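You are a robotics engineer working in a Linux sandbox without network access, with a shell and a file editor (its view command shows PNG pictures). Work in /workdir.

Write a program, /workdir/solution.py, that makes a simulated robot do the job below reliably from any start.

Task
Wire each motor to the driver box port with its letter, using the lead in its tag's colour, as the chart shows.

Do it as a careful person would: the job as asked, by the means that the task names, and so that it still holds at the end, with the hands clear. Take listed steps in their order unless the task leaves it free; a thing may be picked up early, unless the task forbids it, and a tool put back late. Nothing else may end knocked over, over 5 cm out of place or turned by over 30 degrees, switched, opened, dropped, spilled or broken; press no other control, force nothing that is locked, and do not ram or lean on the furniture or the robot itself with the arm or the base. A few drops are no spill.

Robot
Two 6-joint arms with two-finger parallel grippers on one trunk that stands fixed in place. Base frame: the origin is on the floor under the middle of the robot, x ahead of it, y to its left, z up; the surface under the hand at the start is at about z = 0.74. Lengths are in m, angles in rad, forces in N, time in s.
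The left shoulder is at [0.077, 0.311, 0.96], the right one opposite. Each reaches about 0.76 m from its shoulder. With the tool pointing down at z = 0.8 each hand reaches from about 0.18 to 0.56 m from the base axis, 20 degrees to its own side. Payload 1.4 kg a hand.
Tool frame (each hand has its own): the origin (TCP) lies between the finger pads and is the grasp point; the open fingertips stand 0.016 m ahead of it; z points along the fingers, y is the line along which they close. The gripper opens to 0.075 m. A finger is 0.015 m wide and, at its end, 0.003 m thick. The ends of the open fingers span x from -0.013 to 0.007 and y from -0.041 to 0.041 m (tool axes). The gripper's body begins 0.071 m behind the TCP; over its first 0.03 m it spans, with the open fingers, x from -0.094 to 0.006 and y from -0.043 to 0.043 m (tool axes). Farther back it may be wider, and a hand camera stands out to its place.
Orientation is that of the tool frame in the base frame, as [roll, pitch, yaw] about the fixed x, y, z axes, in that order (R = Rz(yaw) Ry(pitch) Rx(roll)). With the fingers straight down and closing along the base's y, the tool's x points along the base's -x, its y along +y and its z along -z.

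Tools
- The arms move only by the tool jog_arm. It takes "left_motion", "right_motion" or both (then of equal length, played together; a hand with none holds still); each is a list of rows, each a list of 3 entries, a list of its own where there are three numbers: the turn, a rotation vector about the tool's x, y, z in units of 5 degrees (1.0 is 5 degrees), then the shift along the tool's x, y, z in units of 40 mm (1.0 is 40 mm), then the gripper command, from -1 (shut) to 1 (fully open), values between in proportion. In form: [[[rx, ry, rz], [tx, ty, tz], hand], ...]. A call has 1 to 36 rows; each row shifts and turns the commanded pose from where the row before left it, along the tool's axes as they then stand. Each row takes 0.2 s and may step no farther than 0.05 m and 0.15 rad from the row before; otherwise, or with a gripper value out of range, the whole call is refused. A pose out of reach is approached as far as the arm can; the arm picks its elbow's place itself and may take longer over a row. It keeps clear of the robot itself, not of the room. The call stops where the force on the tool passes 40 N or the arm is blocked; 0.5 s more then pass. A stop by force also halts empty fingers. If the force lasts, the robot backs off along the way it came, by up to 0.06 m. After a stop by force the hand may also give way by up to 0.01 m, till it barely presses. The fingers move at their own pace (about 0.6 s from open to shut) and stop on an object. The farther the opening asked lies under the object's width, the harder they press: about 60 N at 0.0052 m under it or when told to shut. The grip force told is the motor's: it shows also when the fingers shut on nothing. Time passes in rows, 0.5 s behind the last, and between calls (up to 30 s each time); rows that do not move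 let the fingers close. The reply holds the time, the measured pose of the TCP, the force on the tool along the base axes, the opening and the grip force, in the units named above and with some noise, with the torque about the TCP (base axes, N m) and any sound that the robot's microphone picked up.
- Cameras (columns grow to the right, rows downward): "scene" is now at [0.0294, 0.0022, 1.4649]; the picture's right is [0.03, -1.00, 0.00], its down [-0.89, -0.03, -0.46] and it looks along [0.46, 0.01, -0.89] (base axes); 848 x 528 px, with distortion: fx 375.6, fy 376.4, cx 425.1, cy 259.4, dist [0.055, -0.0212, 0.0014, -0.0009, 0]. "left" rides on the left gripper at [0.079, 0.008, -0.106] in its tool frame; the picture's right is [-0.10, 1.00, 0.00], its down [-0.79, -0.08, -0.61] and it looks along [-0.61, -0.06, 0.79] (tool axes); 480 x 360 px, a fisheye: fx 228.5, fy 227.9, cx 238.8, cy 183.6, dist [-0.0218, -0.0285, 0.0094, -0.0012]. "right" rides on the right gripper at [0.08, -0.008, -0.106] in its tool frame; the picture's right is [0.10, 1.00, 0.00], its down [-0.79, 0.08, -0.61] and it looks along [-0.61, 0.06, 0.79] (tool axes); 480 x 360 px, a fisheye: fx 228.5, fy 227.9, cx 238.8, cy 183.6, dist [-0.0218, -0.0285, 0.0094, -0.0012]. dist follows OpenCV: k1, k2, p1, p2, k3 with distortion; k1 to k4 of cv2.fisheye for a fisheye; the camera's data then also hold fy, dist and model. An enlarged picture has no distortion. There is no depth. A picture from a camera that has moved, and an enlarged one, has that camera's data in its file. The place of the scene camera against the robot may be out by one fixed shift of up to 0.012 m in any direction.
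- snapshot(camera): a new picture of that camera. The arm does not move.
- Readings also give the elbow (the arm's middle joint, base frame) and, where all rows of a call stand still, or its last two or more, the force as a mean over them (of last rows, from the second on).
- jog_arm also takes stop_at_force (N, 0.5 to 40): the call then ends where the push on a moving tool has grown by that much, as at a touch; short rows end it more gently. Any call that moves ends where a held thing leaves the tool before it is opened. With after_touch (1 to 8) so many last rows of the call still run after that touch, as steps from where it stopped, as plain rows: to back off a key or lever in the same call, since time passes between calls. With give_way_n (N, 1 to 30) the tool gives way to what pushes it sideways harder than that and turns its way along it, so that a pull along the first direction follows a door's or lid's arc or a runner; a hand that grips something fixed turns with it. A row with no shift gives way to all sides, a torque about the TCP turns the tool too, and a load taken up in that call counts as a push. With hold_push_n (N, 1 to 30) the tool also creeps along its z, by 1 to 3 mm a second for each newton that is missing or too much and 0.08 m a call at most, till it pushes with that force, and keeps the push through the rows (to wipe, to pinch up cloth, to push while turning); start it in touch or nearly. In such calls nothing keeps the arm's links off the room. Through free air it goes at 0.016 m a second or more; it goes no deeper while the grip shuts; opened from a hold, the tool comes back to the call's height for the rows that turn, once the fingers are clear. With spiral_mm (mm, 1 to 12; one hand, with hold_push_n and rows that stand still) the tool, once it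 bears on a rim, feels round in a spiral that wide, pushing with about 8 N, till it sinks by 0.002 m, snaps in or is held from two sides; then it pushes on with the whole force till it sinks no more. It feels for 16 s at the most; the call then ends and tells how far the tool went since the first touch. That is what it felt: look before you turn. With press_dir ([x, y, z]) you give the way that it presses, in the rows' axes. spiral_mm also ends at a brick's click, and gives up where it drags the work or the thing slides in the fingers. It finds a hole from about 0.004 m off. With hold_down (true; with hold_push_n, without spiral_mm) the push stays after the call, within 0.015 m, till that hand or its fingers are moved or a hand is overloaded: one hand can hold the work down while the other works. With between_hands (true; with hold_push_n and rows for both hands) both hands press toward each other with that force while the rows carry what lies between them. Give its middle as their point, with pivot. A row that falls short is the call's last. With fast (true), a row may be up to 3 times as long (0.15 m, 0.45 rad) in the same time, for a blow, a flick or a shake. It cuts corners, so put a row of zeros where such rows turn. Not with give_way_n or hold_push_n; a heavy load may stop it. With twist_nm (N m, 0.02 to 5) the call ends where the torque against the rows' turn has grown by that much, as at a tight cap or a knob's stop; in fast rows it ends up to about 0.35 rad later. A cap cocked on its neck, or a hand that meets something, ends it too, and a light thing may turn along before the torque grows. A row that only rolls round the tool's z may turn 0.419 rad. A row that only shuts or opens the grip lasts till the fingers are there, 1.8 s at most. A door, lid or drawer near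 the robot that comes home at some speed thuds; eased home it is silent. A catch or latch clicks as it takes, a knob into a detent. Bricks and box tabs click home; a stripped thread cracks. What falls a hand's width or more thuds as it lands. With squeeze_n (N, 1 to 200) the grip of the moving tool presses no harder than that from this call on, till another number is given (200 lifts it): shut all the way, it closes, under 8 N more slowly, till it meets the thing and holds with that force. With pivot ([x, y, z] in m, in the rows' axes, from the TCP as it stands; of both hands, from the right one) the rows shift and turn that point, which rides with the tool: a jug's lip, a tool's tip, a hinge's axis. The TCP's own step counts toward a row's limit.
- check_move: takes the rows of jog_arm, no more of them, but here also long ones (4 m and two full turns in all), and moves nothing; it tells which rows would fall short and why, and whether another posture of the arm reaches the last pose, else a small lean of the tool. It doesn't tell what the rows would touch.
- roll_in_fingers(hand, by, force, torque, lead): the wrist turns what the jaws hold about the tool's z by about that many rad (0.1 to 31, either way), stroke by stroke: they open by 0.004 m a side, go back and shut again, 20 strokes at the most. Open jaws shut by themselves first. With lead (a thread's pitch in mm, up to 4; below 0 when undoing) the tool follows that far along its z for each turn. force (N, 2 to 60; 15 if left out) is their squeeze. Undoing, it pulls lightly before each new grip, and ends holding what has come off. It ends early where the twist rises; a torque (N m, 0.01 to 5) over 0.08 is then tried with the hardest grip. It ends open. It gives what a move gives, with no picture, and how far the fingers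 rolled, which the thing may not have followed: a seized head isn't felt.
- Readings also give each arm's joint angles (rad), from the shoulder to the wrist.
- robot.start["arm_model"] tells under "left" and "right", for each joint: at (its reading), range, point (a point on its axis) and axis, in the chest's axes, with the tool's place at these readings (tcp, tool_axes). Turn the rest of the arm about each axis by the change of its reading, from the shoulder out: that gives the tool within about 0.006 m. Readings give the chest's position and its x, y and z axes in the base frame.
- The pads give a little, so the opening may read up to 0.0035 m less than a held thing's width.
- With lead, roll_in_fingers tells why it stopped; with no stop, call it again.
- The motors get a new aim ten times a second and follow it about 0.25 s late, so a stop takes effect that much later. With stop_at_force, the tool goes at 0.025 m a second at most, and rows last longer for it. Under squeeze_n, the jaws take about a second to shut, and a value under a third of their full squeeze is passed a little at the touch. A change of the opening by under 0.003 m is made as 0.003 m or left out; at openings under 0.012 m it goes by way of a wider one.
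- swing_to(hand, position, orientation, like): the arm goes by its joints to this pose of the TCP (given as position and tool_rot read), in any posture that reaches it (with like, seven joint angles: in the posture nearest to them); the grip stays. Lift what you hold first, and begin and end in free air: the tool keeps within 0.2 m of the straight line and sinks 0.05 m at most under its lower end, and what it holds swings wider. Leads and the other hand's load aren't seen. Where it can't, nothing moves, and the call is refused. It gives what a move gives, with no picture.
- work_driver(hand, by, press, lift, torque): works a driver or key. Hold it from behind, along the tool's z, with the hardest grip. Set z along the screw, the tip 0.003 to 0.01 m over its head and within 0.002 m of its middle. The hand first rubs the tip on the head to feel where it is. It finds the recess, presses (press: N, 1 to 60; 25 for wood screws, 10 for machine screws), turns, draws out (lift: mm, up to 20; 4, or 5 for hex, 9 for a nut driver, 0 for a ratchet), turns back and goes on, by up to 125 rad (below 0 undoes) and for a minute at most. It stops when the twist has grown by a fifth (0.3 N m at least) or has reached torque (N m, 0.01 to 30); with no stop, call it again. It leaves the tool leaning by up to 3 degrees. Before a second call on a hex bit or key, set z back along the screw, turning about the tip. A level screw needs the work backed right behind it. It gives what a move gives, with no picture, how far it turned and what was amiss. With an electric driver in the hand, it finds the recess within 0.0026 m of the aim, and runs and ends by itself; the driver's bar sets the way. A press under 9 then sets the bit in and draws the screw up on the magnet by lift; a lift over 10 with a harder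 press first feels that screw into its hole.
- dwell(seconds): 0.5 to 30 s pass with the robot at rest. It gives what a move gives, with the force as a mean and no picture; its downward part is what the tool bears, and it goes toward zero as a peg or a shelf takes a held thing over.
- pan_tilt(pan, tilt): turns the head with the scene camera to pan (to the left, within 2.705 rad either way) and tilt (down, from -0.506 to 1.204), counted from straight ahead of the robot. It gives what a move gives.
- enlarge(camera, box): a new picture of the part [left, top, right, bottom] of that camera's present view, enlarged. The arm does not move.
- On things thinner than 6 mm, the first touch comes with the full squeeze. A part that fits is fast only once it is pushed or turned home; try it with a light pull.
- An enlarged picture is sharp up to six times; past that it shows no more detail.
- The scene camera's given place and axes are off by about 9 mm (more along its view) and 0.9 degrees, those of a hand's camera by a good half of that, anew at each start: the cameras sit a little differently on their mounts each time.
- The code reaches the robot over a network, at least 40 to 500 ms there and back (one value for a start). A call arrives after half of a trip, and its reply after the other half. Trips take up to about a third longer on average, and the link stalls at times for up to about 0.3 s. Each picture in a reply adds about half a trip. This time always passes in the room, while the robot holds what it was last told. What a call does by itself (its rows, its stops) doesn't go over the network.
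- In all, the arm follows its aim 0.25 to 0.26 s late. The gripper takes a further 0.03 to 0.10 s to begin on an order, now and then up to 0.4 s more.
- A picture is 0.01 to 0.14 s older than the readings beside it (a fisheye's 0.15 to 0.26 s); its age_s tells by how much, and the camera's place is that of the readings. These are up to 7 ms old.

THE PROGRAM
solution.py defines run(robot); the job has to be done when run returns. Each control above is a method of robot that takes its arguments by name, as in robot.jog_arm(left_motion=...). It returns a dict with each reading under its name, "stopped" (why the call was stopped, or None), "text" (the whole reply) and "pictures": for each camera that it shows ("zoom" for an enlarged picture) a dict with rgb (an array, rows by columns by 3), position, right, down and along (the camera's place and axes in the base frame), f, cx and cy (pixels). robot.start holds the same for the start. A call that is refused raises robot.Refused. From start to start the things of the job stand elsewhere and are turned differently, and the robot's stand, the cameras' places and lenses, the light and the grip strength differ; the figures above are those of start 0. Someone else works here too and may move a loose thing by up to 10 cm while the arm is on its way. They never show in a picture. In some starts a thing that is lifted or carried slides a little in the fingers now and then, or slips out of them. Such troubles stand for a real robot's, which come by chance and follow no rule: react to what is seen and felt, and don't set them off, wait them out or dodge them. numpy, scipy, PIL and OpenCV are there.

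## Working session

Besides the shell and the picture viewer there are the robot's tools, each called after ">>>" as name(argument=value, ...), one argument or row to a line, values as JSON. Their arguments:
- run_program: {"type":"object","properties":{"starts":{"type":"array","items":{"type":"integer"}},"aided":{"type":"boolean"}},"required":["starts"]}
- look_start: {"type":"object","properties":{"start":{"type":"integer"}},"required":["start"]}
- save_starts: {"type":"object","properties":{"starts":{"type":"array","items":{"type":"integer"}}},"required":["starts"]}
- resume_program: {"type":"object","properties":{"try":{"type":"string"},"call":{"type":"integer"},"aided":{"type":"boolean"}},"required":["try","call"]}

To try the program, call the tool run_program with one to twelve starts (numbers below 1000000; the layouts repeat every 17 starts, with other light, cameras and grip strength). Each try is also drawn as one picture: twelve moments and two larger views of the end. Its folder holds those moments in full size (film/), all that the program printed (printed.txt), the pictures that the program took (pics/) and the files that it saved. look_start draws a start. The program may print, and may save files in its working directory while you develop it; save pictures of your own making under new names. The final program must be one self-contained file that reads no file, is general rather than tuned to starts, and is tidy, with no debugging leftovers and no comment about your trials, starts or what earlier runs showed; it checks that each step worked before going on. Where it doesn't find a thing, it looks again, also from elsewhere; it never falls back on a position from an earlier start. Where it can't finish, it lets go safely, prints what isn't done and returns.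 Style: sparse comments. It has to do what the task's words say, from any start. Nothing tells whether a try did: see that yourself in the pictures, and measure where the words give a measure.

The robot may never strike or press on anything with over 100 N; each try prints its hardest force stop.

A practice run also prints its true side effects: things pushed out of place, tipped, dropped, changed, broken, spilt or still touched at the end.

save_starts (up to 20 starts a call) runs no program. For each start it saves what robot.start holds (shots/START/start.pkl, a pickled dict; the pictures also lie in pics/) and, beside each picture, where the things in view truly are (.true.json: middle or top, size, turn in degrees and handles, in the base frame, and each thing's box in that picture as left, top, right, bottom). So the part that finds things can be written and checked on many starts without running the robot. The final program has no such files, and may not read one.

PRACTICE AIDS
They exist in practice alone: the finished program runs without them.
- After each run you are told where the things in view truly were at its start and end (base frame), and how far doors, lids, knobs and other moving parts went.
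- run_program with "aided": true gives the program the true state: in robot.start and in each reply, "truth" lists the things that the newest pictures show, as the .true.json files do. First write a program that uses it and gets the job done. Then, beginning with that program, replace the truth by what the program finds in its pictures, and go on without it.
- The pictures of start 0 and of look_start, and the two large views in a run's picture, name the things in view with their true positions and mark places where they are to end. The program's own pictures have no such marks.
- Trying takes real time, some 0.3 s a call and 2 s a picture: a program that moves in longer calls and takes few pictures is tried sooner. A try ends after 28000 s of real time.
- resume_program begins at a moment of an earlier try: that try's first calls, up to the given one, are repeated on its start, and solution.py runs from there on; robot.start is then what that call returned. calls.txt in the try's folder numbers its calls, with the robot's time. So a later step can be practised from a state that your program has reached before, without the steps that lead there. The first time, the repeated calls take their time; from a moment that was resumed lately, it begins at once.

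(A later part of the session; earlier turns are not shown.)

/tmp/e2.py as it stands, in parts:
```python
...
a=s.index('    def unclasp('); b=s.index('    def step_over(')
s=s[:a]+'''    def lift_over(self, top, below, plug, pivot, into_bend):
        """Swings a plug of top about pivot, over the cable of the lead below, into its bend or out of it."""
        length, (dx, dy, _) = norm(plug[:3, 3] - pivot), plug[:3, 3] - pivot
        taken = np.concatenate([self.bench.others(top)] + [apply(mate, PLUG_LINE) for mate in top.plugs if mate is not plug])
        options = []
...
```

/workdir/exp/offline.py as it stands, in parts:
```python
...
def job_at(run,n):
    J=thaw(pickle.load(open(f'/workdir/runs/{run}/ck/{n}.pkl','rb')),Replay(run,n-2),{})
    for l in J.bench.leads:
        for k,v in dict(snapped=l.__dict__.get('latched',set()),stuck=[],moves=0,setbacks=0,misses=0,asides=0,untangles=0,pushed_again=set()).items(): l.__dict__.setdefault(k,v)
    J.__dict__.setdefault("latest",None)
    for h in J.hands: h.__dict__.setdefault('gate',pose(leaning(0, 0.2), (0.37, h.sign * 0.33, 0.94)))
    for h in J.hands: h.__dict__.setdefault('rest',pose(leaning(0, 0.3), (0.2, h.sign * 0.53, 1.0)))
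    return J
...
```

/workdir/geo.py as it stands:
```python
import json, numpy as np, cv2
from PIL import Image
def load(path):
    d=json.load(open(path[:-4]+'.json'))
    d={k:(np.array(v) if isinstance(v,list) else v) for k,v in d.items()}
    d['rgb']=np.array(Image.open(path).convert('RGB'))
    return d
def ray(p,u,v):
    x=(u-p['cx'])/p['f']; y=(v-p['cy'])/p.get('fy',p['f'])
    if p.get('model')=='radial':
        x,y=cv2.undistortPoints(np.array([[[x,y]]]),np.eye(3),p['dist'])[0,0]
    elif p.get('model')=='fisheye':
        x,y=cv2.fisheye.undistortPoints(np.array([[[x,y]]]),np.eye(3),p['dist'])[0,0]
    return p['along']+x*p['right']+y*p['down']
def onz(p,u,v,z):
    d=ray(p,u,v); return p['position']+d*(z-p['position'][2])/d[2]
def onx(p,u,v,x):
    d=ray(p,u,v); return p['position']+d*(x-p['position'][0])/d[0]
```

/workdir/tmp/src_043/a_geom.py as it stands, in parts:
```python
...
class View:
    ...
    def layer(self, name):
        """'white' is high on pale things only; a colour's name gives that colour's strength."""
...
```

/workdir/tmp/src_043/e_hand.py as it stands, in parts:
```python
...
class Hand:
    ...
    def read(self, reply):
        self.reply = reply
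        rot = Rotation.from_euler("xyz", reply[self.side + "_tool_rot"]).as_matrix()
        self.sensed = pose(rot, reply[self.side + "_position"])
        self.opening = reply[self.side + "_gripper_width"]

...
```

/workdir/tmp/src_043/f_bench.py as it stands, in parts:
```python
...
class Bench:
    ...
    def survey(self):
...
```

```bash
cd /workdir && cat src/g_plan.py
```

```text
PICK_OPENING = 0.032
RIG_END = MOTOR_Y[0] + MOTOR_PLATE[1, 1]
LANE = -0.08  # plugs travel along the rig this far in front of it
CARRY_Z = 0.055
PLUG_LINE = grid((-0.03, -0.015, 0, 0.02), [0], [0])
SPREAD = 0.175  # a lead opens at least this far before its other plug is dragged along
TABLE_ROOM = np.array([(-0.21, -0.58), (0.15, 0.58)])
PLUGGING_LEANS = (40, 45, 35)
CARRYING_LEANS = PLUGGING_LEANS + (25, 10)

Carry = namedtuple("Carry", "lead hand grasp plug way socket")
Tow = namedtuple("Tow", "lead hand grip way move")


def plug_grasp(lean):
    """The tool's pose in the plug's frame. It holds the body's rear; with a lean below 0 it faces the cable."""
    yaw, x = (0, -8.5 * MM) if lean > 0 else (np.pi, 6.5 * MM)
    return pose(leaning(yaw, np.radians(abs(lean))), (x, 0, -5 * MM)) @ pose(at=-APEX)


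def cable_grasp(lean):
    return pose(leaning(0, np.radians(lean)), (-2 * MM, 0, -CABLE_RADIUS)) @ pose(at=-APEX)


def hand_points(opening):
    """Points all over the fingers, the gripper's body and the camera, in the tool frame."""
    camera = np.r_[grid((0.079, 0.103), (-0.02, 0.02), (-0.138, -0.114)), [(0.009, 0, -0.075)]]
    pairs = np.array([pair for hull in hand_hulls(opening) + [camera] for pair in itertools.combinations(hull, 2)])
    points = np.concatenate([pairs[:, 0] + share * (pairs[:, 1] - pairs[:, 0]) for share in np.linspace(0, 1, 5)])
    return points[np.unique(np.round(points / (5 * MM)), axis=0, return_index=True)[1]]


OPEN_HAND = hand_points(PICK_OPENING)


def middle_of(plugs):
    nose = np.sum([plug[:3, 0] for plug in plugs], 0)
    return flat(*np.mean([plug[:3, 3] for plug in plugs], 0), np.arctan2(nose[1], nose[0]))


def trailer(hitch, rear, stops):
    """The moves of a stiff thing that slides on its rear while its hitch is led through the stops."""
    length, first = norm((hitch - rear)[:2]), np.arctan2(*(hitch - rear)[1::-1])
    moves, now = [], hitch
    for stop in stops:
        count = int(np.ceil(norm(stop - now) / 0.03))
        for now in np.linspace(now, stop, count + 1)[1:]:
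            rear = now - length * unit((now - rear) * (1, 1, 0))
            moves.append(flat(*now, wrap(np.arctan2(*(now - rear)[1::-1]) - first)) @ pose(at=-hitch))
    return moves


class Planner:
    """Chooses hands, grasps and ways from what the bench last showed."""

    def __init__(self, bench, hands):
        self.bench, self.hands = bench, hands

    def pairs(self, lead, plugs):
        """Each empty socket with its plug: left goes to left, so that the cable neither loops nor twists."""
        across = middle_of(plugs)[:3, 1]
        return dict(zip(lead.empty, sorted(plugs, key=lambda plug: -across @ plug[:3, 3])))

    def passes(self, hand, tools):
        """Whether the hand can go through these poses and keep clear, its far parts by a wider margin."""
        steps = [between(start, end, share) for start, end in zip(tools, tools[1:])
                 for share in np.linspace(0, 1, 2 + int(gap(start, end)[0] / 0.04))[1:]]
        margins = 2 * MM + 0.07 * norm(OPEN_HAND)
        return (all(np.all(self.bench.clearance(apply(tool, OPEN_HAND)) > margins) for tool in tools[:1] + steps)
                and hand.can_reach(*tools[::-1]))

    @staticmethod
    def allowed(hand, grip, tools):
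        nearer = pose(at=(-0.015, 0, 0)) @ tools[-1]
        return hand.could_go(lifted(grip, 0.1), lifted(grip, -0.012), *tools, nearer, lifted(nearer, 0.07))

    def grasps(self, plug, leans, side):
        """The hands and grasps that can see a plug and take it up, the hand on that side first."""
        for hand, lean in itertools.product(sorted(self.hands, key=lambda hand: -hand.sign * side), leans):
            tool = plug @ plug_grasp(lean)
            hidden = self.bench.hides(apply(plug, corners(PLUG_BODY)), (tool @ hand.camera)[:3, 3])
            if not hidden and self.passes(hand, [lifted(tool, 0.05), tool]):
                yield hand, plug_grasp(lean)

    def behind_rig(self, plugs, points):
        local = self.bench.local(np.r_[points, [plug[:3, 3] for plug in plugs]])
        return np.mean((local[:, 0] > 0.02) & (np.abs(local[:, 1]) < RIG_END - 0.01)) > 0.02

    def to_lane(self, plugs, plug):
        """The way for a plug from beside the rig to the lane in front of it."""
        rig, local = self.bench.rig, self.bench.local(np.array([other[:3, 3] for other in plugs]))
        x, y, _ = self.bench.local(plug[:3, 3])
        rise = CARRY_Z - PLUG_BODY[1, 2]
        way = [lifted(plug, rise)]
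        if x > -0.05 and abs(y) > RIG_END - 0.02:
            outward = np.sign(y) * max(0.0, RIG_END + 0.03 - np.abs(local[local[:, 0] > -0.05, 1]).min())
            back = max(min(LANE + 0.02 - x, -0.035 - local[:, 0].max()), -0.1 - x)
            way += [pose(at=rig[:3, :3] @ (share * back, outward, rise)) @ plug for share in (0.3, 1)]
        return way

    def plug_in(self, lead, plugs, plug, y):
        bench, seat = self.bench, self.bench.seat(y)
        way = self.to_lane(plugs, plug)
        away = bench.local(way[-1][:3, 3])[1] - y
        if abs(away) > 0.04:
            way.append(bench.rig @ pose(at=(LANE, y + 0.02 * np.sign(away), CARRY_Z)))
        way.append(seat @ pose(at=(-0.045, 0, 0)))
        for hand, grasp in self.grasps(plug, PLUGGING_LEANS, seat[1, 3] + 0.3 * plug[1, 3]):
            tools = [stop @ grasp for stop in way]
            if (hand.can_reach(seat @ pose(at=(0.015, 0, 0)) @ grasp) and self.passes(hand, tools[:-1])
                    and self.allowed(hand, plug @ grasp, tools + [seat @ grasp])):
                return Carry(lead, hand, grasp, plug, way, y)
        return None

    def dragging(self, lead, plug, mate, ys):
        """The cost of taking a plug to each of ys, where its mate would be dragged into another lead."""
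        ahead, behind = self.bench.local(np.array([plug[:3, 3], mate[:3, 3]]))[:, 1]
        x, y, _ = self.bench.local(self.bench.others(lead)).T
        side = np.sign(ahead - behind)
        free = side * (y[(x > -0.1) & (x < 0) & (np.abs(y) < MOTOR_Y[1])] - behind)
        drag = side * (ys - behind) - max(SPREAD, abs(ahead - behind))
        return 3 * np.clip(drag - max(0.0, free[free > 0].min(initial=1) - 0.028), 0, 0.04)

    def lay_down(self, lead, plugs, plug, wanted, leans):
        """Takes a plug along the lane to a free place as near to wanted as it can, with its nose to the rig."""
        bench = self.bench
        first = self.to_lane(plugs, plug)
        start = bench.local(first[-1][:3, 3])[1]
        side = 1 if wanted > start else -1
        ys = wanted + side * np.r_[np.arange(-0.2, -0.03, 0.02), np.arange(-0.02, 0.061, 0.01)]
        spots = grid(LANE + np.array([0, 0.015, -0.025, -0.05]), ys, np.radians([45, 25, 0, -25, -45]))
        places = [bench.rig @ flat(x, y, PLUG_BODY[1, 2] + 1.5 * MM, yaw) for x, y, yaw in spots]
        mates = [other for other in plugs if other is not plug]
        taken = np.concatenate([bench.others(lead)] + [apply(mate, PLUG_LINE) for mate in mates])
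        room = distances([apply(place, PLUG_LINE) for place in places], taken).min(1)
        swing = sum(np.radians(45) * np.clip((wanted - bench.local(other[:3, 3])[1]) / 0.25, -1, 1) for other in mates)
        costs = (np.abs(spots[:, 1] - wanted) + 0.06 * np.abs(spots[:, 2] - swing) + 0.5 * np.abs(LANE - spots[:, 0])
                 + 5 * np.maximum(0.03 - room, 0) + sum(self.dragging(lead, plug, mate, spots[:, 1]) for mate in mates))
        for other in bench.leads:
            if other is not lead and other.seated and other.in_sight:  # its bend stands off the table, like a snare
                costs += 4 * np.clip(depths(np.array(places)[:, :3, 3], other.points) + 0.005, 0, 0.02)
        ways = []
        for index in np.argsort(costs)[:120]:
            place, (_, y, yaw) = places[index], spots[index]
            via = [bench.rig @ flat(LANE, start + 0.17 * side, CARRY_Z, yaw)] if abs(y - start) > 0.2 else []
            if np.any(np.greater(gap(place, plug), (0.04, 0.6))):
                ways.append(first + via + [lifted(place, 0.047), lifted(place, 0.015), place])
        return self.first_open(lead, plug, ways, leans)

    def first_open(self, lead, plug, ways, leans):
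        """The first of these ways along which a hand can take the plug."""
        grasps = list(self.grasps(plug, leans, self.bench.local(plug[:3, 3])[1]))
        for way, (hand, grasp) in itertools.product(ways, grasps):
            tools = [stop @ grasp for stop in way]
            if hand.can_reach(tools[-1]) and self.passes(hand, tools) and self.allowed(hand, plug @ grasp, tools):
                return Carry(lead, hand, grasp, plug, way, None)
        return None

    def loose_others(self, lead):
        return [other for other in self.bench.leads if other is not lead and not other.seated and other.in_sight]

    def clasps(self, top, below):
        """The ends of top that come out from under the other lead and then lie over it, with where they come out."""
        crossings = underpasses(top.points, below.points), underpasses(below.points, top.points)
        for pivot, over in itertools.product(*crossings):
            for piece in pieces(np.r_[top.points, [over]]):
                if distances(pivot, piece) < 0.012 and distances(over, piece) < MM and norm(over - pivot) > 0.02:
                    self.bench.find_plugs(top)
                    yield from ((len(piece), top, below, plug, pivot) for plug in top.plugs
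                                if distances(apply(plug, (-0.024, 0, 0)), piece) < 6 * MM)

    def lift_over(self, top, below, plug, pivot, into_bend):
        """Swings a plug of top about pivot, over the cable of the lead below, into its bend or out of it."""
        length, (dx, dy, _) = norm(plug[:3, 3] - pivot), plug[:3, 3] - pivot
        mates = [apply(mate, PLUG_LINE) for mate in top.plugs if mate is not plug]
        taken, options = np.concatenate([self.bench.others(top)] + mates), []
        for share, swing in grid(np.linspace(0.55, 1, 10), np.radians(np.arange(-80, 81, 4))):
            place = flat(*pivot[:2], plug[2, 3], np.arctan2(dy, dx) + swing) @ pose(at=(share * length, 0, 1.5 * MM))
            body = apply(place, PLUG_LINE)
            room = min(distances(body, taken).min(), self.bench.distance_to_rig(body).min() - 0.01, 0.025)
            inside = depths(body, below.points)
            on_table = self.bench.local(body)[:, 0].min() > TABLE_ROOM[0, 0] + 0.02
            if on_table and room > 8 * MM and (inside[:-1].min() > 0 if into_bend else inside.max() < 0):
                worth = room - (0.03 * abs(share - 0.85) if into_bend else 0.3 * gap(place, plug)[0])
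                options.append((worth, [lifted(plug, 0.025), lifted(place, 0.025), place]))
        ways = [way for _, way in sorted(options, key=lambda option: -option[0])[:20]]
        return self.first_open(top, plug, ways, CARRYING_LEANS)

    def unclasp(self, lead):
        """Where two loose leads are twisted round each other, lifts the upper plug over, into the other's bend."""
        found = [clasp for other in self.loose_others(lead)
                 for clasp in (*self.clasps(lead, other), *self.clasps(other, lead))]
        return self.lift_over(*min(found, key=lambda clasp: clasp[0])[1:], into_bend=True) if found else None

    def caught(self, lead, other):
        """The plugs of the other lead that lie inside this one's bend."""
        self.bench.find_plugs(other)
        return [plug for plug in other.plugs if depths(plug[None, :3, 3], lead.points)[0] > 0]

    def holds_down(self, lead, other):
        """Whether a plug of the other lead lies inside this one's bend, with its cable leading out beneath."""
        over = underpasses(lead.points, other.points)
        beneath = [place for place in underpasses(other.points, lead.points) if distances(place, over) > 0.02]
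        return bool(beneath and self.caught(lead, other))

    def lift_out(self, lead, other):
        """Lifts a plug of the other lead out of this one's bend, where towing has left it caught."""
        for plug in self.caught(lead, other):
            bend = farthest(other.points, [mate[:3, 3] for mate in other.plugs])
            return self.lift_over(other, lead, plug, bend, into_bend=False)
        return None

    def step_over(self, lead):
        """Walks a lead inward by its two plugs in turn, so that it is lifted off another and does not drag it."""
        plugs, leans = lead.plugs, CARRYING_LEANS
        hooked = any(other.asides and self.holds_down(lead, other) for other in self.loose_others(lead))
        if not hooked or len(plugs) < 2 or self.behind_rig(plugs, lead.points):
            return None
        inward = -np.sign(self.bench.local(middle_of(plugs)[:3, 3])[1])
        outer, inner = sorted(plugs, key=lambda plug: inward * self.bench.local(plug[:3, 3])[1])
        behind, ahead = (self.bench.local(plug[:3, 3])[1] for plug in (outer, inner))
        if abs(ahead - behind) < 0.11:
            return self.lay_down(lead, plugs, inner, ahead + 0.13 * inward, leans)
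        return self.lay_down(lead, plugs, outer, ahead - 0.07 * inward, leans)

    def by_plug(self, lead, plugs, points):
        """The next move with a plug in the hand, or None. The port comes first, once the other plug is past it."""
        if len(plugs) != len(lead.empty) or self.behind_rig(plugs, points):
            return None
        pairs, leans = self.pairs(lead, plugs), CARRYING_LEANS
        y, side = lead.port if lead.port in pairs else lead.motor, np.sign(lead.motor - lead.port)
        if len(pairs) > 1 and (self.bench.local(pairs[lead.motor][:3, 3])[1] - y) * side < 0.02:
            return self.lay_down(lead, plugs, pairs[lead.motor], y + 0.047 * side, leans)
        in_front = self.bench.local(pairs[y][:3, 3])[0] < 0
        return (self.plug_in(lead, plugs, pairs[y], y)
                or self.lay_down(lead, plugs, pairs[y], y, leans + (-10, -25) * bool(in_front)))

    def push_again(self, lead, y):
        """The move for a plug that sits in its socket but is not home."""
        lead.pushed_again.add(y)
        plug = self.bench.seat(y) @ pose(at=(-4 * MM, 0, 0))
        for hand in sorted(self.hands, key=lambda hand: -hand.sign * plug[1, 3]):
            if hand.can_reach(plug @ plug_grasp(40)):
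                return Carry(lead, hand, plug_grasp(40), plug, [], y)
        return None

    def grips(self, lead):
        """Hands and tool poses on the cable, best first: at its bend, or behind its last loose plug."""
        bench, found = self.bench, []
        ends = [plug[:3, 3] for plug in lead.plugs] or lead.points[[np.argmax(bench.local(lead.points)[:, 0])]]
        frames = strands(lead.points)
        spots = np.array([frame[:3, 3] for frame in frames]).reshape(-1, 3)
        spans, room = distances(spots, ends), distances(spots, bench.others(lead))
        plugged = [point for other in bench.leads if other is not lead and other.seated for point in other.points]
        room[distances(spots, plugged) < 0.015] = -1
        wanted = 0.055 if lead.seated else np.max(spans, initial=0, where=spans < 0.2)
        for frame, span, free in zip(frames, spans, room):
            for yaw, lean in itertools.product((0, np.pi), (15, 25, 35)):
                askew = abs(wrap(heading(frame) + yaw - heading(bench.rig)))
                if span > 0.035 and abs(span - wanted) < 0.08 and askew < 1.8 and free >= 0:
                    cost = abs(span - wanted) + 8 * max(0.0, 0.028 - free) + 0.001 * lean + 0.02 * askew
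                    found.append((cost, frame @ flat(0, 0, 0, yaw) @ cable_grasp(lean)))
        for (_, tool), hand in itertools.product(sorted(found, key=lambda item: item[0]), self.hands):
            hidden = bench.hides(apply(tool, [APEX]), (lifted(tool, 0.035) @ hand.camera)[:3, 3])
            if hand.sign * tool[1, 3] > -0.15 and not hidden and self.passes(hand, [lifted(tool, 0.06), tool]):
                yield hand, tool

    def tracks(self, lead, hitch, rear, keep_off):
        """Ways to tow the lead to open ground and out of the outline keep_off, as (cost, moves), best first."""
        bench, found = self.bench, []
        rot, others = bench.rig[:3, :3], cKDTree(bench.others(lead)[:, :2])
        ends = np.array([plug[:3, 3] for plug in lead.plugs] or [rear])
        loose = np.r_[ends, lead.points[distances(lead.points, ends) < norm(hitch - rear) + 0.03][::25]]
        outward = rot[:, 1] * np.sign(bench.local(hitch)[1])
        angles = np.radians(np.arange(0, 360, 20))
        for out, length, angle in grid((0, 0.06, 0.12), (0.05, 0.09, 0.13, 0.17, 0.21, 0.26), angles):
            direction = rot @ (np.cos(angle), np.sin(angle), 0)
            stops = [hitch + out * outward, hitch + out * outward + length * direction]
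            goal = bench.local(stops[-1])[:2]
            tethered = any(norm(goal - (-0.04, y)) > 0.24 for y in lead.seated)
            off_table = np.any((goal < TABLE_ROOM[0]) | (goal > TABLE_ROOM[1]))
            if tethered or off_table or norm(stops[-1] - hitch) < 0.045 or direction @ unit(hitch - rear) < -0.3:
                continue
            moves = trailer(hitch, rear, stops)
            trail, after = np.concatenate([apply(move, ends) for move in moves[1:]]), apply(moves[-1], loose)
            ahead = bench.local(trail[-len(ends):])[:, 0]
            cost = out + length + 8 * max(0.0, 0.02 - bench.distance_to_rig(trail).min())
            cost += 4 * max(0.0, 0.045 - bench.distance_to_rig(trail[-len(ends):]).min())
            cost += 4 * max(0.0, -0.15 - ahead.min()) + 3 * max(0.0, ahead.max() - 0.02)
            cost += 5 * max(0.0, 0.025 - others.query(after[:, :2])[0].min(initial=1))
            if keep_off is None:
                cost += 5 * max(0.0, 0.018 - others.query(trail[:, :2])[0].min(initial=1))
            else:
                cost += 8 * max(0.0, 0.03 + depths(after, keep_off).max())
                cost += 4 * max(0.0, RIG_END + 0.05 - (bench.local(after)[:, 1] * np.sign(lead.motor)).min())
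            found.append((cost, moves))
        return sorted(found, key=lambda item: item[0])[:25]

    def tows(self, lead, keep_off=None):
        """Tows that can be made, best first."""
        tried, found = [], []
        for hand, grip in self.grips(lead) if lead.in_sight else ():
            if any(np.all(np.less(gap(grip, other), (0.02, 0.3))) for other in tried):
                continue
            hitch = apply(grip, APEX)
            rear = middle_of(lead.plugs)[:3, 3] if lead.plugs else farthest(lead.points, [hitch])
            raised = lifted(turned_about(rear, 0.25 * np.cross(unit(hitch - rear), UP)) @ grip, 0.005)
            handicap = 0.02 * len(tried) + 15 * max(0.0, 0.016 - distances(hitch, self.bench.others(lead)))
            for cost, moves in self.tracks(lead, hitch, rear, keep_off):
                way = [move @ raised for move in moves] + [lifted(moves[-1] @ grip, 0.003)]
                found.append((cost + handicap, Tow(lead, hand, grip, way, moves[-1])))
            tried.append(grip)
            if len(tried) > 8:
                break
        for _, tow in sorted(found, key=lambda item: item[0]):
            if self.passes(tow.hand, [tow.grip] + tow.way[::2] + tow.way[-1:]):
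                yield tow

    def by_cable(self, lead, keep_off=None):
        """A tow that leaves the plugs where they can be taken up, if there is one among the best."""
        others = []
        for tow in itertools.islice(self.tows(lead, keep_off), 30):
            plugs, points = [tow.move @ plug for plug in lead.plugs], apply(tow.move, lead.points)
            if keep_off is None and len(plugs) == len(lead.empty) and not self.by_plug(lead, plugs, points):
                others.append(tow)
            elif self.allowed(tow.hand, tow.grip, tow.way):
                return tow
        return next((tow for tow in others if self.allowed(tow.hand, tow.grip, tow.way)), None)

    def make_room(self, move):
        """A move that takes aside a loose lead which this move would drag along, or None."""
        bench, lead = self.bench, move.lead
        y = np.median(bench.local(lead.points)[:, 1]) if len(lead.points) else 0.0
        if lead.seated or abs(y) < RIG_END - 0.05:
            return None
        before = np.r_[lead.points, apply(bench.rig, [(-0.1, np.sign(y) * 0.2, 0)])]
        if isinstance(move, Tow):
            sure = swept = np.r_[before, apply(move.move, lead.points)]
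        else:
            back = self.to_lane(lead.plugs, move.plug)[-1][:3, 3] - move.plug[:3, 3]
            sure, swept = (np.r_[before, lead.points + share * back] for share in (0.45, 0.8))
        for other in self.loose_others(lead):
            in_the_way = np.sum(depths(other.points, sure) > 8 * MM) > 25
            if in_the_way and other.asides < (1 if self.holds_down(lead, other) else 4):
                other.asides += 1
                bench.find_plugs(other)
                return (other.asides > 1 and self.lift_out(lead, other)) or self.by_cable(other, swept)
        return None

    def next_move(self, lead):
        if lead.stuck:
            return self.push_again(lead, lead.stuck[0])
        self.bench.find_plugs(lead)
        if not lead.seated and lead.untangles < 6 and lead.in_sight:
            move = self.unclasp(lead) or self.step_over(lead)
            if move:
                lead.untangles += 1
                return move
        ways = [lambda: self.by_plug(lead, lead.plugs, lead.points), lambda: self.by_cable(lead)]
        if lead.misses % 3 == 2:
            ways.reverse()
        move = ways[0]() or ways[1]()
        return move and (self.make_room(move) or move)
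```

```bash
cd /workdir && cat src/h_job.py
```

```text
MOST_MOVES = 30  # for one plug
NOSE = np.array([17 * MM, 0, 0])
SEARCH = np.array([(0, 0), (0, 0), (0, 1.2), (0, -1.2), (1.2, 0), (-1.2, 0)]) * MM
ROCKING = np.radians([(3, 0), (0, 3), (-3, 0), (0, -3), (3, 0), (0, 3), (-3, 0), (0, -3), (0, 0)])


def squared(held):
    """A plug's pose in the tool frame once the fingers have centred and squared it."""
    nose, side = unit(held[:3, 0] * (1, 0, 1)), np.sign(held[:3, 1]) * (0, 1, 0)
    return pose(np.c_[nose, side, np.cross(nose, side)], held[:3, 3] * (1, 0, 1))


class Mating:
    """A held plug and its socket. The fit is tight, so the plug is rocked while it is pushed."""

    def __init__(self, hand, seat, aside):
        self.hand, self.seat, self.aside = hand, seat, aside

    def tool(self, back, rock=(0, 0)):
        nose = pose(turn([0, *rock]), NOSE + (-back, *self.aside))
        return self.seat @ nose @ pose(at=-NOSE) @ inverse(self.hand.held)

    def miss(self):
        return apply(inverse(self.seat) @ self.hand.tool @ self.hand.held, NOSE) - NOSE - (0, *self.aside)

    def push(self, force, rock=(0, 0)):
        return self.hand.pressing(self.tool(3 * MM, rock), force * self.seat[:3, 0], apply(self.seat, NOSE))

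    def rock(self, force):
        """Rocks the plug under a push or pull; returns what was heard."""
        ramp = [self.push(share * force) for share in np.linspace(0, 1, 2 + int(abs(force) / 3.5))]
        return self.hand.jog(ramp + [self.push(force, rock) for rock in ROCKING] + ramp[-2::-1], may_stop=True)

    def holds(self, pull):
        depth = self.miss()[0]
        self.hand.jog([self.push(-pull / 2), self.push(-pull)], may_stop=True)
        note('  pulled', self.miss() * 1000)  #D
        return self.miss()[0] > max(depth - 6 * MM, -0.012)

    def drive_home(self, latched):
        """Returns whether the plug stays in the socket, and whether it was heard to snap; a latched one is silent."""
        self.hand.jog([pose(at=self.hand.lag) @ self.hand.as_read(self.tool(back * MM)) for back in (7, 5, 3)])
        note('  touched', self.miss() * 1000, true(self.hand))  #D
        if np.abs(self.miss()[1:]).max() > 2 * MM and self.miss()[0] < -6 * MM:
            return False, False
        for force in (11, 15, 19, 23):
            snapped = "snap" in self.rock(force)
            note('  pushed', self.miss() * 1000, force, self.hand.strayed and 'stop' or None, true(self.hand), snapped)  #D
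            if not self.holds(3):
                return False, False
            if snapped or latched:
                self.hand.jog([self.push(force) for force in (2, 6, 9, 11, 11, 11, 8, 4, 0)], may_stop=True)
                return True, snapped
        for pull in (4, 7):
            self.rock(-pull)
            if not self.holds(3):
                return False, False
        return True, "snap" in self.rock(15)


class Job:
    def __init__(self, robot):
        self.robot = robot
        self.bench = Bench(robot)
        self.hands = [Hand(robot, side) for side in ("left", "right")]
        self.planner = Planner(self.bench, self.hands)
        self.latest = None

    def prepare(self):
        for hand in self.hands:
            hand.park()
        if not self.bench.look_anew():
            raise Setback("the driver box and the motors were not found")
        for hand in self.hands:
            for y in (0.15, 0.1, 0.2):
                hand.order = FULL_OPENING
                hand.move(self.bench.rig @ pose(leaning(0, 0.2), (-0.16, hand.sign * y, 0.125)))
                if hand.find_fingers() and self.see_rig(hand, hand.sign * y, reach=0.045):
                    break
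            hand.park()

    def fit_rig(self, hand, view, guess, leeway, **stages):
        """Fits the rig in a hand's view, leaving out what plugs cover."""
        bench, unmasked = self.bench, view.blocked.copy()
        plugs = [guess @ inverse(bench.rig) @ bench.seat(y) for lead in bench.leads for y in lead.seated + lead.stuck]
        for plug in plugs + ([] if hand.held is None else [hand.tool @ hand.held]):
            block(view, apply(plug, np.r_[corners(PLUG_BODY), corners(PLUG_CONE)]), 0.7 * MM)
        fit = fit_model(view, bench.model, guess, leeway, **stages)
        view.blocked = unmasked
        return fit

    def see_rig(self, hand, y, reach=0.0):
        """Learns where the hand truly is from its view of the rig around y; returns that view."""
        rig = self.bench.rig
        if reach:
            view = hand.look()
            edges = self.bench.model(self.bench.local(view.eye))[0][0]
            edges, toward = edges.pick(np.abs(edges.points[:, 1] - y) < 0.14), unit(apply(rig, (0, y, 0.03)) - view.eye)
            slides = [slide_model(view, edges, "white", turned_about(view.eye, toward * roll) @ rig, reach)
                      for roll in np.radians(np.arange(-10, 11, 2.5))]
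            fits = [self.fit_rig(hand, view, guess, [0.015] * 3 + [0.05] * 3, stages=(4, 3, 3, 2, 1.4, 1, 1))
                    for _, guess in sorted(slides, key=lambda slide: -slide[0])[:2]]
            fit = max(fits, key=lambda fit: fit.share)
            note(' wide rig %.2f %d' % (fit.share, fit.support))  #D
            if fit.share < 0.42:
                return None
            hand.learn(rig @ inverse(fit.frame) @ hand.tool)
        view = hand.look_closely(apply(rig, (0, y, 0.03)), 0.06)
        fit = self.fit_rig(hand, view, rig, [0.005] * 3 + [0.015] * 3, stages=(3, 2, 2, 1.4, 1, 1))
        note(' rig %.2f %d' % (fit.share, fit.support), 'moved at socket', (apply(inverse(rig) @ fit.frame, (0, y, SOCKET_Z)) - (0, y, SOCKET_Z)) * 1000)  #D
        if fit.share < 0.38 or fit.support < 25:
            return view if reach else None
        view.camera = rig @ inverse(fit.frame) @ view.camera
        hand.learn(rig @ inverse(fit.frame) @ hand.tool)
        note('  offset', hand.offset * 1000, np.degrees(turn_of(hand.skew)))  #D
        return view

    def see_held(self, hand, colour, view=None):
        """Finds how the plug lies in the fingers."""
        plug, leeway = hand.tool @ squared(hand.held), [0.003, 0.001, 0.003, 0.04, 0.1, 0.005]
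        view = (view or hand.look_closely(plug[:3, 3], 0.028)).only(colour)
        fits = [fit_model(view, PlugModel(colour), plug, leeway, stages) for stages in ((1.4, 1, 1), (3, 2, 1.4, 1, 1))]
        fit = max(fits, key=lambda fit: fit.share - 0.6 * gap(fit.frame, plug)[1])
        if fit.share < 0.75 or fit.support < 14:
            note('  held fit poor %.2f %d' % (fit.share, fit.support))  #D
            view = hand.look_closely(plug[:3, 3], 0.03).only(colour)
            guesses = [plug @ pose(turn([0, pitch, 0]), (0, 0, z)) for pitch in np.radians(np.arange(-40, 41, 10))
                       for z in (0, -4 * MM, 4 * MM, -8 * MM)]
            fit = fit_plug(view, colour, guesses, [0.005, 0.002, 0.005, 0.05, 0.2, 0.005])
        note('  held', show(plug_grasp(40) @ inverse(hand.tool) @ fit.frame), '%.2f %d' % (fit.share, fit.support), hand.opening)  #D
        if fit.share < 0.6 or fit.support < 12 or not 0.0132 < hand.opening < 0.019:
            raise Setback(f"the {colour} plug is not in the fingers as it should be")
        hand.held = inverse(hand.tool) @ fit.frame

    def take(self, hand, grasp, plug, colour):
        def tool_on(plug):
            roll, pitch = np.clip(np.arcsin(plug[2, :2])[::-1] * (1, -1), (-0.12, -0.12), (0.12, 0.35))
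            return flat(*plug[:3, 3], heading(plug)) @ pose(turn([roll, pitch, 0])) @ grasp

        hand.order = PICK_OPENING
        hand.move(*hand.round_body(plug), lifted(plug @ grasp, 0.1), lifted(plug @ grasp, 0.04))
        fit = plug_near(hand.look_closely(plug[:3, 3], 0.055).only(colour), colour, plug)
        if fit is None:
            raise Setback(f"the {colour} plug is not where it was seen")
        note(' seen', show(inverse(plug) @ fit.frame), '%.2f %.2f' % (fit.share, fit.agreement))  #D
        hand.creep(lifted(tool_on(fit.frame), 0.016))
        for _ in range(4):
            plug = fit.frame
            view = hand.look_closely(plug[:3, 3], 0.03).only(colour)
            fit = fit_plug(view, colour, [plug], [0.005] * 3 + [0.08, 0.08, 0.1])
            if fit.share < 0.55 or fit.share + fit.agreement < 1.2:
                raise Setback(f"the {colour} plug is no longer between the fingers")
            tool = tool_on(fit.frame)
            miss = fit.frame[:3, :3].T @ (apply(hand.tool, APEX) - apply(tool, APEX))
            note(' plug %.2f %.2f' % (fit.share, fit.agreement), eul(fit.frame), 'miss', miss * 1000)  #D
            if np.all(np.abs(miss) < np.array([2.5, 4.5, 2]) * MM):
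                break
            hand.creep(tool, 2 * MM)
        if np.abs(miss).max() > 7 * MM:
            raise Setback(f"the fingers do not get around the {colour} plug")
        hand.set_opening(0.0)
        hand.held = squared(inverse(hand.tool) @ fit.frame)

    def draw_out(self, hand):
        """Draws the held plug back, nose down, so that it does not take up a cable that lies over its nose."""
        plug = hand.tool @ hand.held
        tipped = turned_about(apply(plug, NOSE), 0.3 * plug[:3, 1] * np.sign(plug[2, 2])) @ hand.tool
        drawn = pose(at=2 * MM * UP - 0.018 * plug[:3, 0]) @ tipped
        note(' draw out', self.planner.passes(hand, [tipped, drawn]))  #D
        if self.planner.passes(hand, [tipped, drawn]):
            hand.move(tipped, drawn, speed=0.1)

    def see_both(self, hand, colour, y, reach):
        """Finds the socket and the held plug, and checks that the fingers leave the plug's front free."""
        view = self.see_rig(hand, y, reach) or self.see_rig(hand, y, 0.035)
        if view is None:
            raise Setback("the socket is not to be seen")
        self.see_held(hand, colour, view)
        apex, *front = apply(inverse(hand.held), np.array([APEX, (-0.008, 0, 0.016), (-0.036, 0, -0.017)]))
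        front_covered = max(point[0] for point in front) > PLUG_BODY[1, 0] - MM
        if front_covered or apex[0] < PLUG_BODY[0, 0] - 2 * MM or apex[2] > 2 * MM:
            raise Setback(f"the {colour} plug is held badly")
        note('  place', show(inverse(self.bench.seat(y)) @ hand.tool @ hand.held), true(hand))  #D

    def line_up(self, mating, colour, y):
        """Brings the plug's nose up to the socket's mouth in short steps, looking after each."""
        hand = mating.hand
        self.see_both(hand, colour, y, 0.025)
        hand.creep(mating.tool(0.028))
        hand.creep(mating.tool(0.02))
        self.see_both(hand, colour, y, 0.0)
        for back in np.array([16.5, 14.5, 13, 12, 11.2, 10.5, 10, 9.5]) * MM:
            hand.creep(mating.tool(back))
            if back < 15 * MM:
                self.see_rig(hand, y)
            note('  near', mating.miss() * 1000, show(inverse(mating.seat) @ hand.tool @ hand.held), true(hand))  #D
            if mating.miss()[0] > -12 * MM and np.abs(mating.miss()[1:]).max() < 0.6 * MM:
                break

    def insert(self, hand, lead, y, started):
        for aside in SEARCH:
            mating = Mating(hand, self.bench.seat(y), aside)
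            if started:
                self.see_rig(hand, y, 0.025)
            else:
                self.line_up(mating, lead.colour, y)
            stays, snapped = mating.drive_home(latched=started and y in lead.snapped)
            lead.snapped.discard(y)
            if snapped:
                lead.snapped.add(y)
            if stays:
                hand.jog([pose(at=hand.lag) @ hand.sensed], may_stop=True)
                return
            hand.move(mating.tool(0.04), speed=0.1)
            started = False
        raise Setback(f"the {lead.colour} plug did not go into its socket")

    def let_go(self, hand):
        hand.set_opening(0.028)
        hand.held = None
        hand.move(pose(at=self.bench.rig[:3, :3] @ (-0.008, 0, 0.045)) @ hand.tool, speed=0.12)

    def carry(self, lead, hand, grasp, plug, way, socket):
        """Takes a plug along the way and into the socket; with no socket, lays it down."""
        note('CARRY', lead.colour, hand.side, socket, *(show(inverse(self.bench.rig) @ stop) for stop in [plug] + way))  #D
        REC.colour = lead.colour  #D
        lead.misses += 1
        self.take(hand, grasp, plug, lead.colour)
        if way:
            if distances(apply(plug, NOSE), self.bench.others(lead)) < 0.012:
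                self.draw_out(hand)
            hand.move(lifted(hand.tool, 0.025), speed=0.12)
            self.see_held(hand, lead.colour)
            hand.move(*(stop @ inverse(hand.held) for stop in way[:len(way) - (socket is None)]), speed=0.16)
        lead.misses = 0
        if socket is None:
            hand.move(way[-1] @ inverse(hand.held), speed=0.03, may_stop=True)
        else:
            self.insert(hand, lead, socket, started=not way)
        self.let_go(hand)

    def tow(self, lead, hand, grip, way, _):
        """Takes the lead by its cable and pulls it along the way."""
        note('TOW', lead.colour, hand.side, *(show(inverse(self.bench.rig) @ stop) for stop in [grip] + way[::3] + way[-1:]))  #D
        lead.misses += 1
        hand.order = PICK_OPENING
        hand.move(*hand.round_body(grip), lifted(grip, 0.11), lifted(grip, 0.035))
        tip = apply(grip, APEX)
        view = hand.look_closely(tip, 0.05)
        self.bench.hide_rig(view)
        near = [frame[:3, 3] for frame in strands(coloured_points(view, lead.colour, TABLE_Z + CABLE_RADIUS))
                if abs(frame[:3, 0] @ grip[:3, 1]) < 0.4]
        if distances(tip, near) > 0.035:
            raise Setback(f"the {lead.colour} cable is not where it was seen")
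        cable = min(near, key=lambda point: norm(point - tip))
        note(' cable', (cable - tip) * 1000)  #D
        grip = pose(at=(cable - tip) * (1, 1, 0)) @ grip
        room = min(distances(cable, without_specks(coloured_points(view, colour, cable[2])))
                   for colour in COLOURS if colour != lead.colour)
        hand.order = float(np.clip(2 * room - 0.01, 0.016, PICK_OPENING))
        hand.move(lifted(grip, 0.016), speed=0.1)
        hand.move(lifted(grip, -0.011), speed=0.015, may_stop=True)
        hand.move(lifted(grip, hand.tool[2, 3] - grip[2, 3] - 4 * MM), may_stop=True)
        hand.set_opening(0.0, force=20)
        note(' gripped', hand.opening, show(inverse(grip) @ hand.tool), hand.reply[hand.side + '_grip_force'])  #D
        hand.held = pose(at=APEX)
        if hand.opening < 0.7 * MM:
            raise Setback(f"the fingers missed the {lead.colour} cable")
        hand.move(*way, speed=0.14)
        lead.misses = 0
        self.let_go(hand)

    def put_down(self, hand):
        """After a setback: lays whatever the hand holds on the table and lets go."""
        x, y, _ = self.bench.local(apply(hand.tool, APEX))
        back = min(0.0, LANE - x) if abs(y) < RIG_END + 0.03 and x < 0.02 else 0.0
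        hand.move(pose(at=self.bench.rig[:3, :3] @ (back, 0, 0)) @ hand.tool, speed=0.1)
        hand.move(lifted(hand.tool, TABLE_Z + 4 * MM - apply(hand.tool, APEX)[2]), speed=0.1)
        self.let_go(hand)

    def step(self, lead):
        """Brings one lead a step further."""
        lead.moves += 1
        move = self.planner.next_move(lead)
        if move is None:
            self.bench.look_anew()
            raise Setback(f"the {lead.colour} lead is out of sight or reach")
        (self.carry if isinstance(move, Carry) else self.tow)(*move)

    def urgency(self, lead):
        """Orders the leads so that no loose plug is covered by another's cable.

        Those that change sides go to their ports first, then to their motors, the upper one first. A lead that
        has got into the lane before the sockets is dealt with before others are drawn over it.
        """
        x, y, _ = self.bench.local(lead.points).T
        in_lane = np.sum((x < 0) & (np.abs(y) < RIG_END - 0.05)) > 0.3 * len(x)
        if lead.changes_side is None and len(y):
            lead.changes_side = np.median(y) * lead.motor < 0
        if lead.changes_side:
            stage = 4 if lead.seated else 1 if in_lane else 3
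        else:
            stage = 0 if lead.seated else 2 if in_lane else 5
        return lead.setbacks // 6 + lead.moves // 18, not lead.stuck, stage, lead is not self.latest

    def clear_away(self):
        """Leaves both hands empty and out of the head camera's way."""
        for hand in self.hands:
            if hand.held is not None:
                with suppress(Setback):
                    self.put_down(hand)
            if hand.held is not None:
                hand.set_opening(PICK_OPENING)
                hand.held = None
            with suppress(self.robot.Refused):
                hand.park()

    def work(self):
        for _ in range(70):
            self.bench.survey()
            checkpoint(self)  #D
            if LIMIT and REC.t > LIMIT: return  #D
            todo = [lead for lead in self.bench.leads if lead.empty and lead.moves < MOST_MOVES]
            if not todo:
                return
            lead = self.latest = min(todo, key=self.urgency)
            try:
                self.step(lead)
                lead.setbacks = 0
            except Exception as setback:
                lead.setbacks += 1
                note('SETBACK', setback, '' if isinstance(setback, Setback) else __import__('traceback').format_exc())  #D
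                print("Trying again:", setback)
                if STRICT: return  #D
            self.clear_away()


def run(robot):
    robot = Recorder(robot)  #D
    job = Job(robot)
    robot.job = job  #D
    try:
        job.prepare()
        job.work()
    except Exception as setback:
        note('SETBACK', setback, __import__('traceback').format_exc())  #D
        print("Not done:", setback)
        job.clear_away()
    for lead in job.bench.leads:
        if lead.empty:
            print(f"Not done: motor {lead.letter} is not wired to port {lead.letter} with the {lead.colour} lead.")
```

```bash
cd /workdir && cat exp/lib.py | head -40; ls runs | grep -E "^0(3[0-9]|4[0-9])_" | wc -l; ls runs/045_start784 runs/045_start784/ck | head -40; cat > exp/t56.py <<'EOF'
exec(open('/workdir/exp/offline.py').read())
import sys
run,n=sys.argv[1],int(sys.argv[2])
J=job_at(run,n); b=J.bench; note=lambda *a:None
b.survey()
ims=[]
for v in b.views:
    im=np.clip(v.rgb,0,255).astype('u1').copy()
    w=v.layer('white')
    print('median grey',np.median(v.layer('grey')),'white pct',np.percentile(w,[10,30,50,70,90,97]))
    m=im.copy(); m[v.blocked>0.01]=(m[v.blocked>0.01]*0.5+np.array([120,0,120])).astype('u1')
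    ims.append(np.hstack([im,m]))
Image.fromarray(np.vstack(ims)).save('/workdir/tmp/a.png')
EOF
python3 exp/t56.py 045_start784 106
```

```text
import sys; sys.path.insert(0,'/workdir')
import geo, pickle, glob, time, json
for f in sorted(glob.glob('/workdir/src/*.py')): exec(compile(open(f).read(),f,'exec'))
from PIL import Image
np.set_printoptions(precision=4,suppress=True,linewidth=200)
def overlay(view,model,frame,gain=1.3,scale=1):
    im=cv2.resize(np.clip(view.rgb*gain+view.blocked[...,None]*[0,0,40],0,255).astype('u1'),None,fx=scale,fy=scale,interpolation=cv2.INTER_CUBIC)
    for e,l in model(apply(inverse(frame),view.eye)):
        if not len(e.rows): continue
        t=Trace(view,frame,e,l)
        if not len(t.points): continue
        off,st,step=t.search(1)
        for p,o,s,k in zip(t.pixels,off,st,step): cv2.circle(im,tuple(np.round(((p+0.5)*scale-0.5)*16).astype(int)),18,(0,255,255) if abs(o/k)<1.5 and s>7 else (255,0,255),-1,cv2.LINE_AA,4)
    return im
def tile(ims,out,cols=4):
    h=max(i.shape[0] for i in ims); w=max(i.shape[1] for i in ims); rows=(len(ims)+cols-1)//cols
    W=np.zeros((h*rows,w*cols,3),'u1')
    for k,i in enumerate(ims): W[(k//cols)*h:(k//cols)*h+i.shape[0],(k%cols)*w:(k%cols)*w+i.shape[1]]=i
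    Image.fromarray(W).save(out)
def eul(T): return np.degrees(Rotation.from_matrix(T[:3,:3]).as_euler('xyz')).round(2)
def replies(run):
    out=[]
    with open(f'/workdir/runs/{run}/replies.pkl','rb') as f:
        while True:
            try: out.append(pickle.load(f))
            except EOFError: return out
def sensed_of(r,side): return pose(Rotation.from_euler('xyz',r[side+'_tool_rot']).as_matrix(),r[side+'_position'])
def plot(series,size=(320,260),lines=False,title=''):
    im=np.full((size[1],size[0],3),255,'u1'); xs=np.concatenate([s[0] for s in series]); ys=np.concatenate([s[1] for s in series])
    lo=np.array([xs.min(),ys.min()]); hi=np.array([xs.max(),ys.max()])+1e-9
    def P(x,y): return (int(8+(x-lo[0])/(hi[0]-lo[0])*(size[0]-16)),int(size[1]-8-(y-lo[1])/(hi[1]-lo[1])*(size[1]-30)))
    cv2.line(im,P(0,lo[1]),P(0,hi[1]),(200,200,200)); cv2.line(im,P(lo[0],0),P(hi[0],0),(200,200,200))
    for s,c in zip(series,[(220,0,0),(0,0,220),(0,150,0),(200,150,0),(150,0,150),(0,150,150)]):
        pts=[P(x,y) for x,y in zip(s[0],s[1])]
        for p in pts: cv2.circle(im,p,2,c,-1)
        if lines: cv2.polylines(im,[np.array(pts)],False,c)
    cv2.putText(im,'%s x %.1f..%.1f y %.2f..%.2f'%(title,lo[0],hi[0],lo[1],hi[1]),(3,12),0,0.4,(0,0,0)); cv2.rectangle(im,(0,0),(size[0]-1,size[1]-1),(0,0,0))
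    return im
148
runs/045_start784:
calls.txt
ck
film
film.png
log.txt
p
pics
printed.txt
replies.pkl
solution.py

runs/045_start784/ck:
106.pkl
119.pkl
134.pkl
147.pkl
160.pkl
17.pkl
175.pkl
193.pkl
206.pkl
220.pkl
234.pkl
247.pkl
264.pkl
278.pkl
291.pkl
304.pkl
31.pkl
317.pkl
331.pkl
344.pkl
357.pkl
390.pkl
404.pkl
424.pkl
463.pkl
49.pkl
507.pkl
median grey 83.33612 white pct [ 27.0028  44.622   82.1639  91.4995  98.3275 151.522 ]
median grey 78.2229 white pct [ 31.2441  51.7997  75.8188  84.5062  92.528  141.7499]
```

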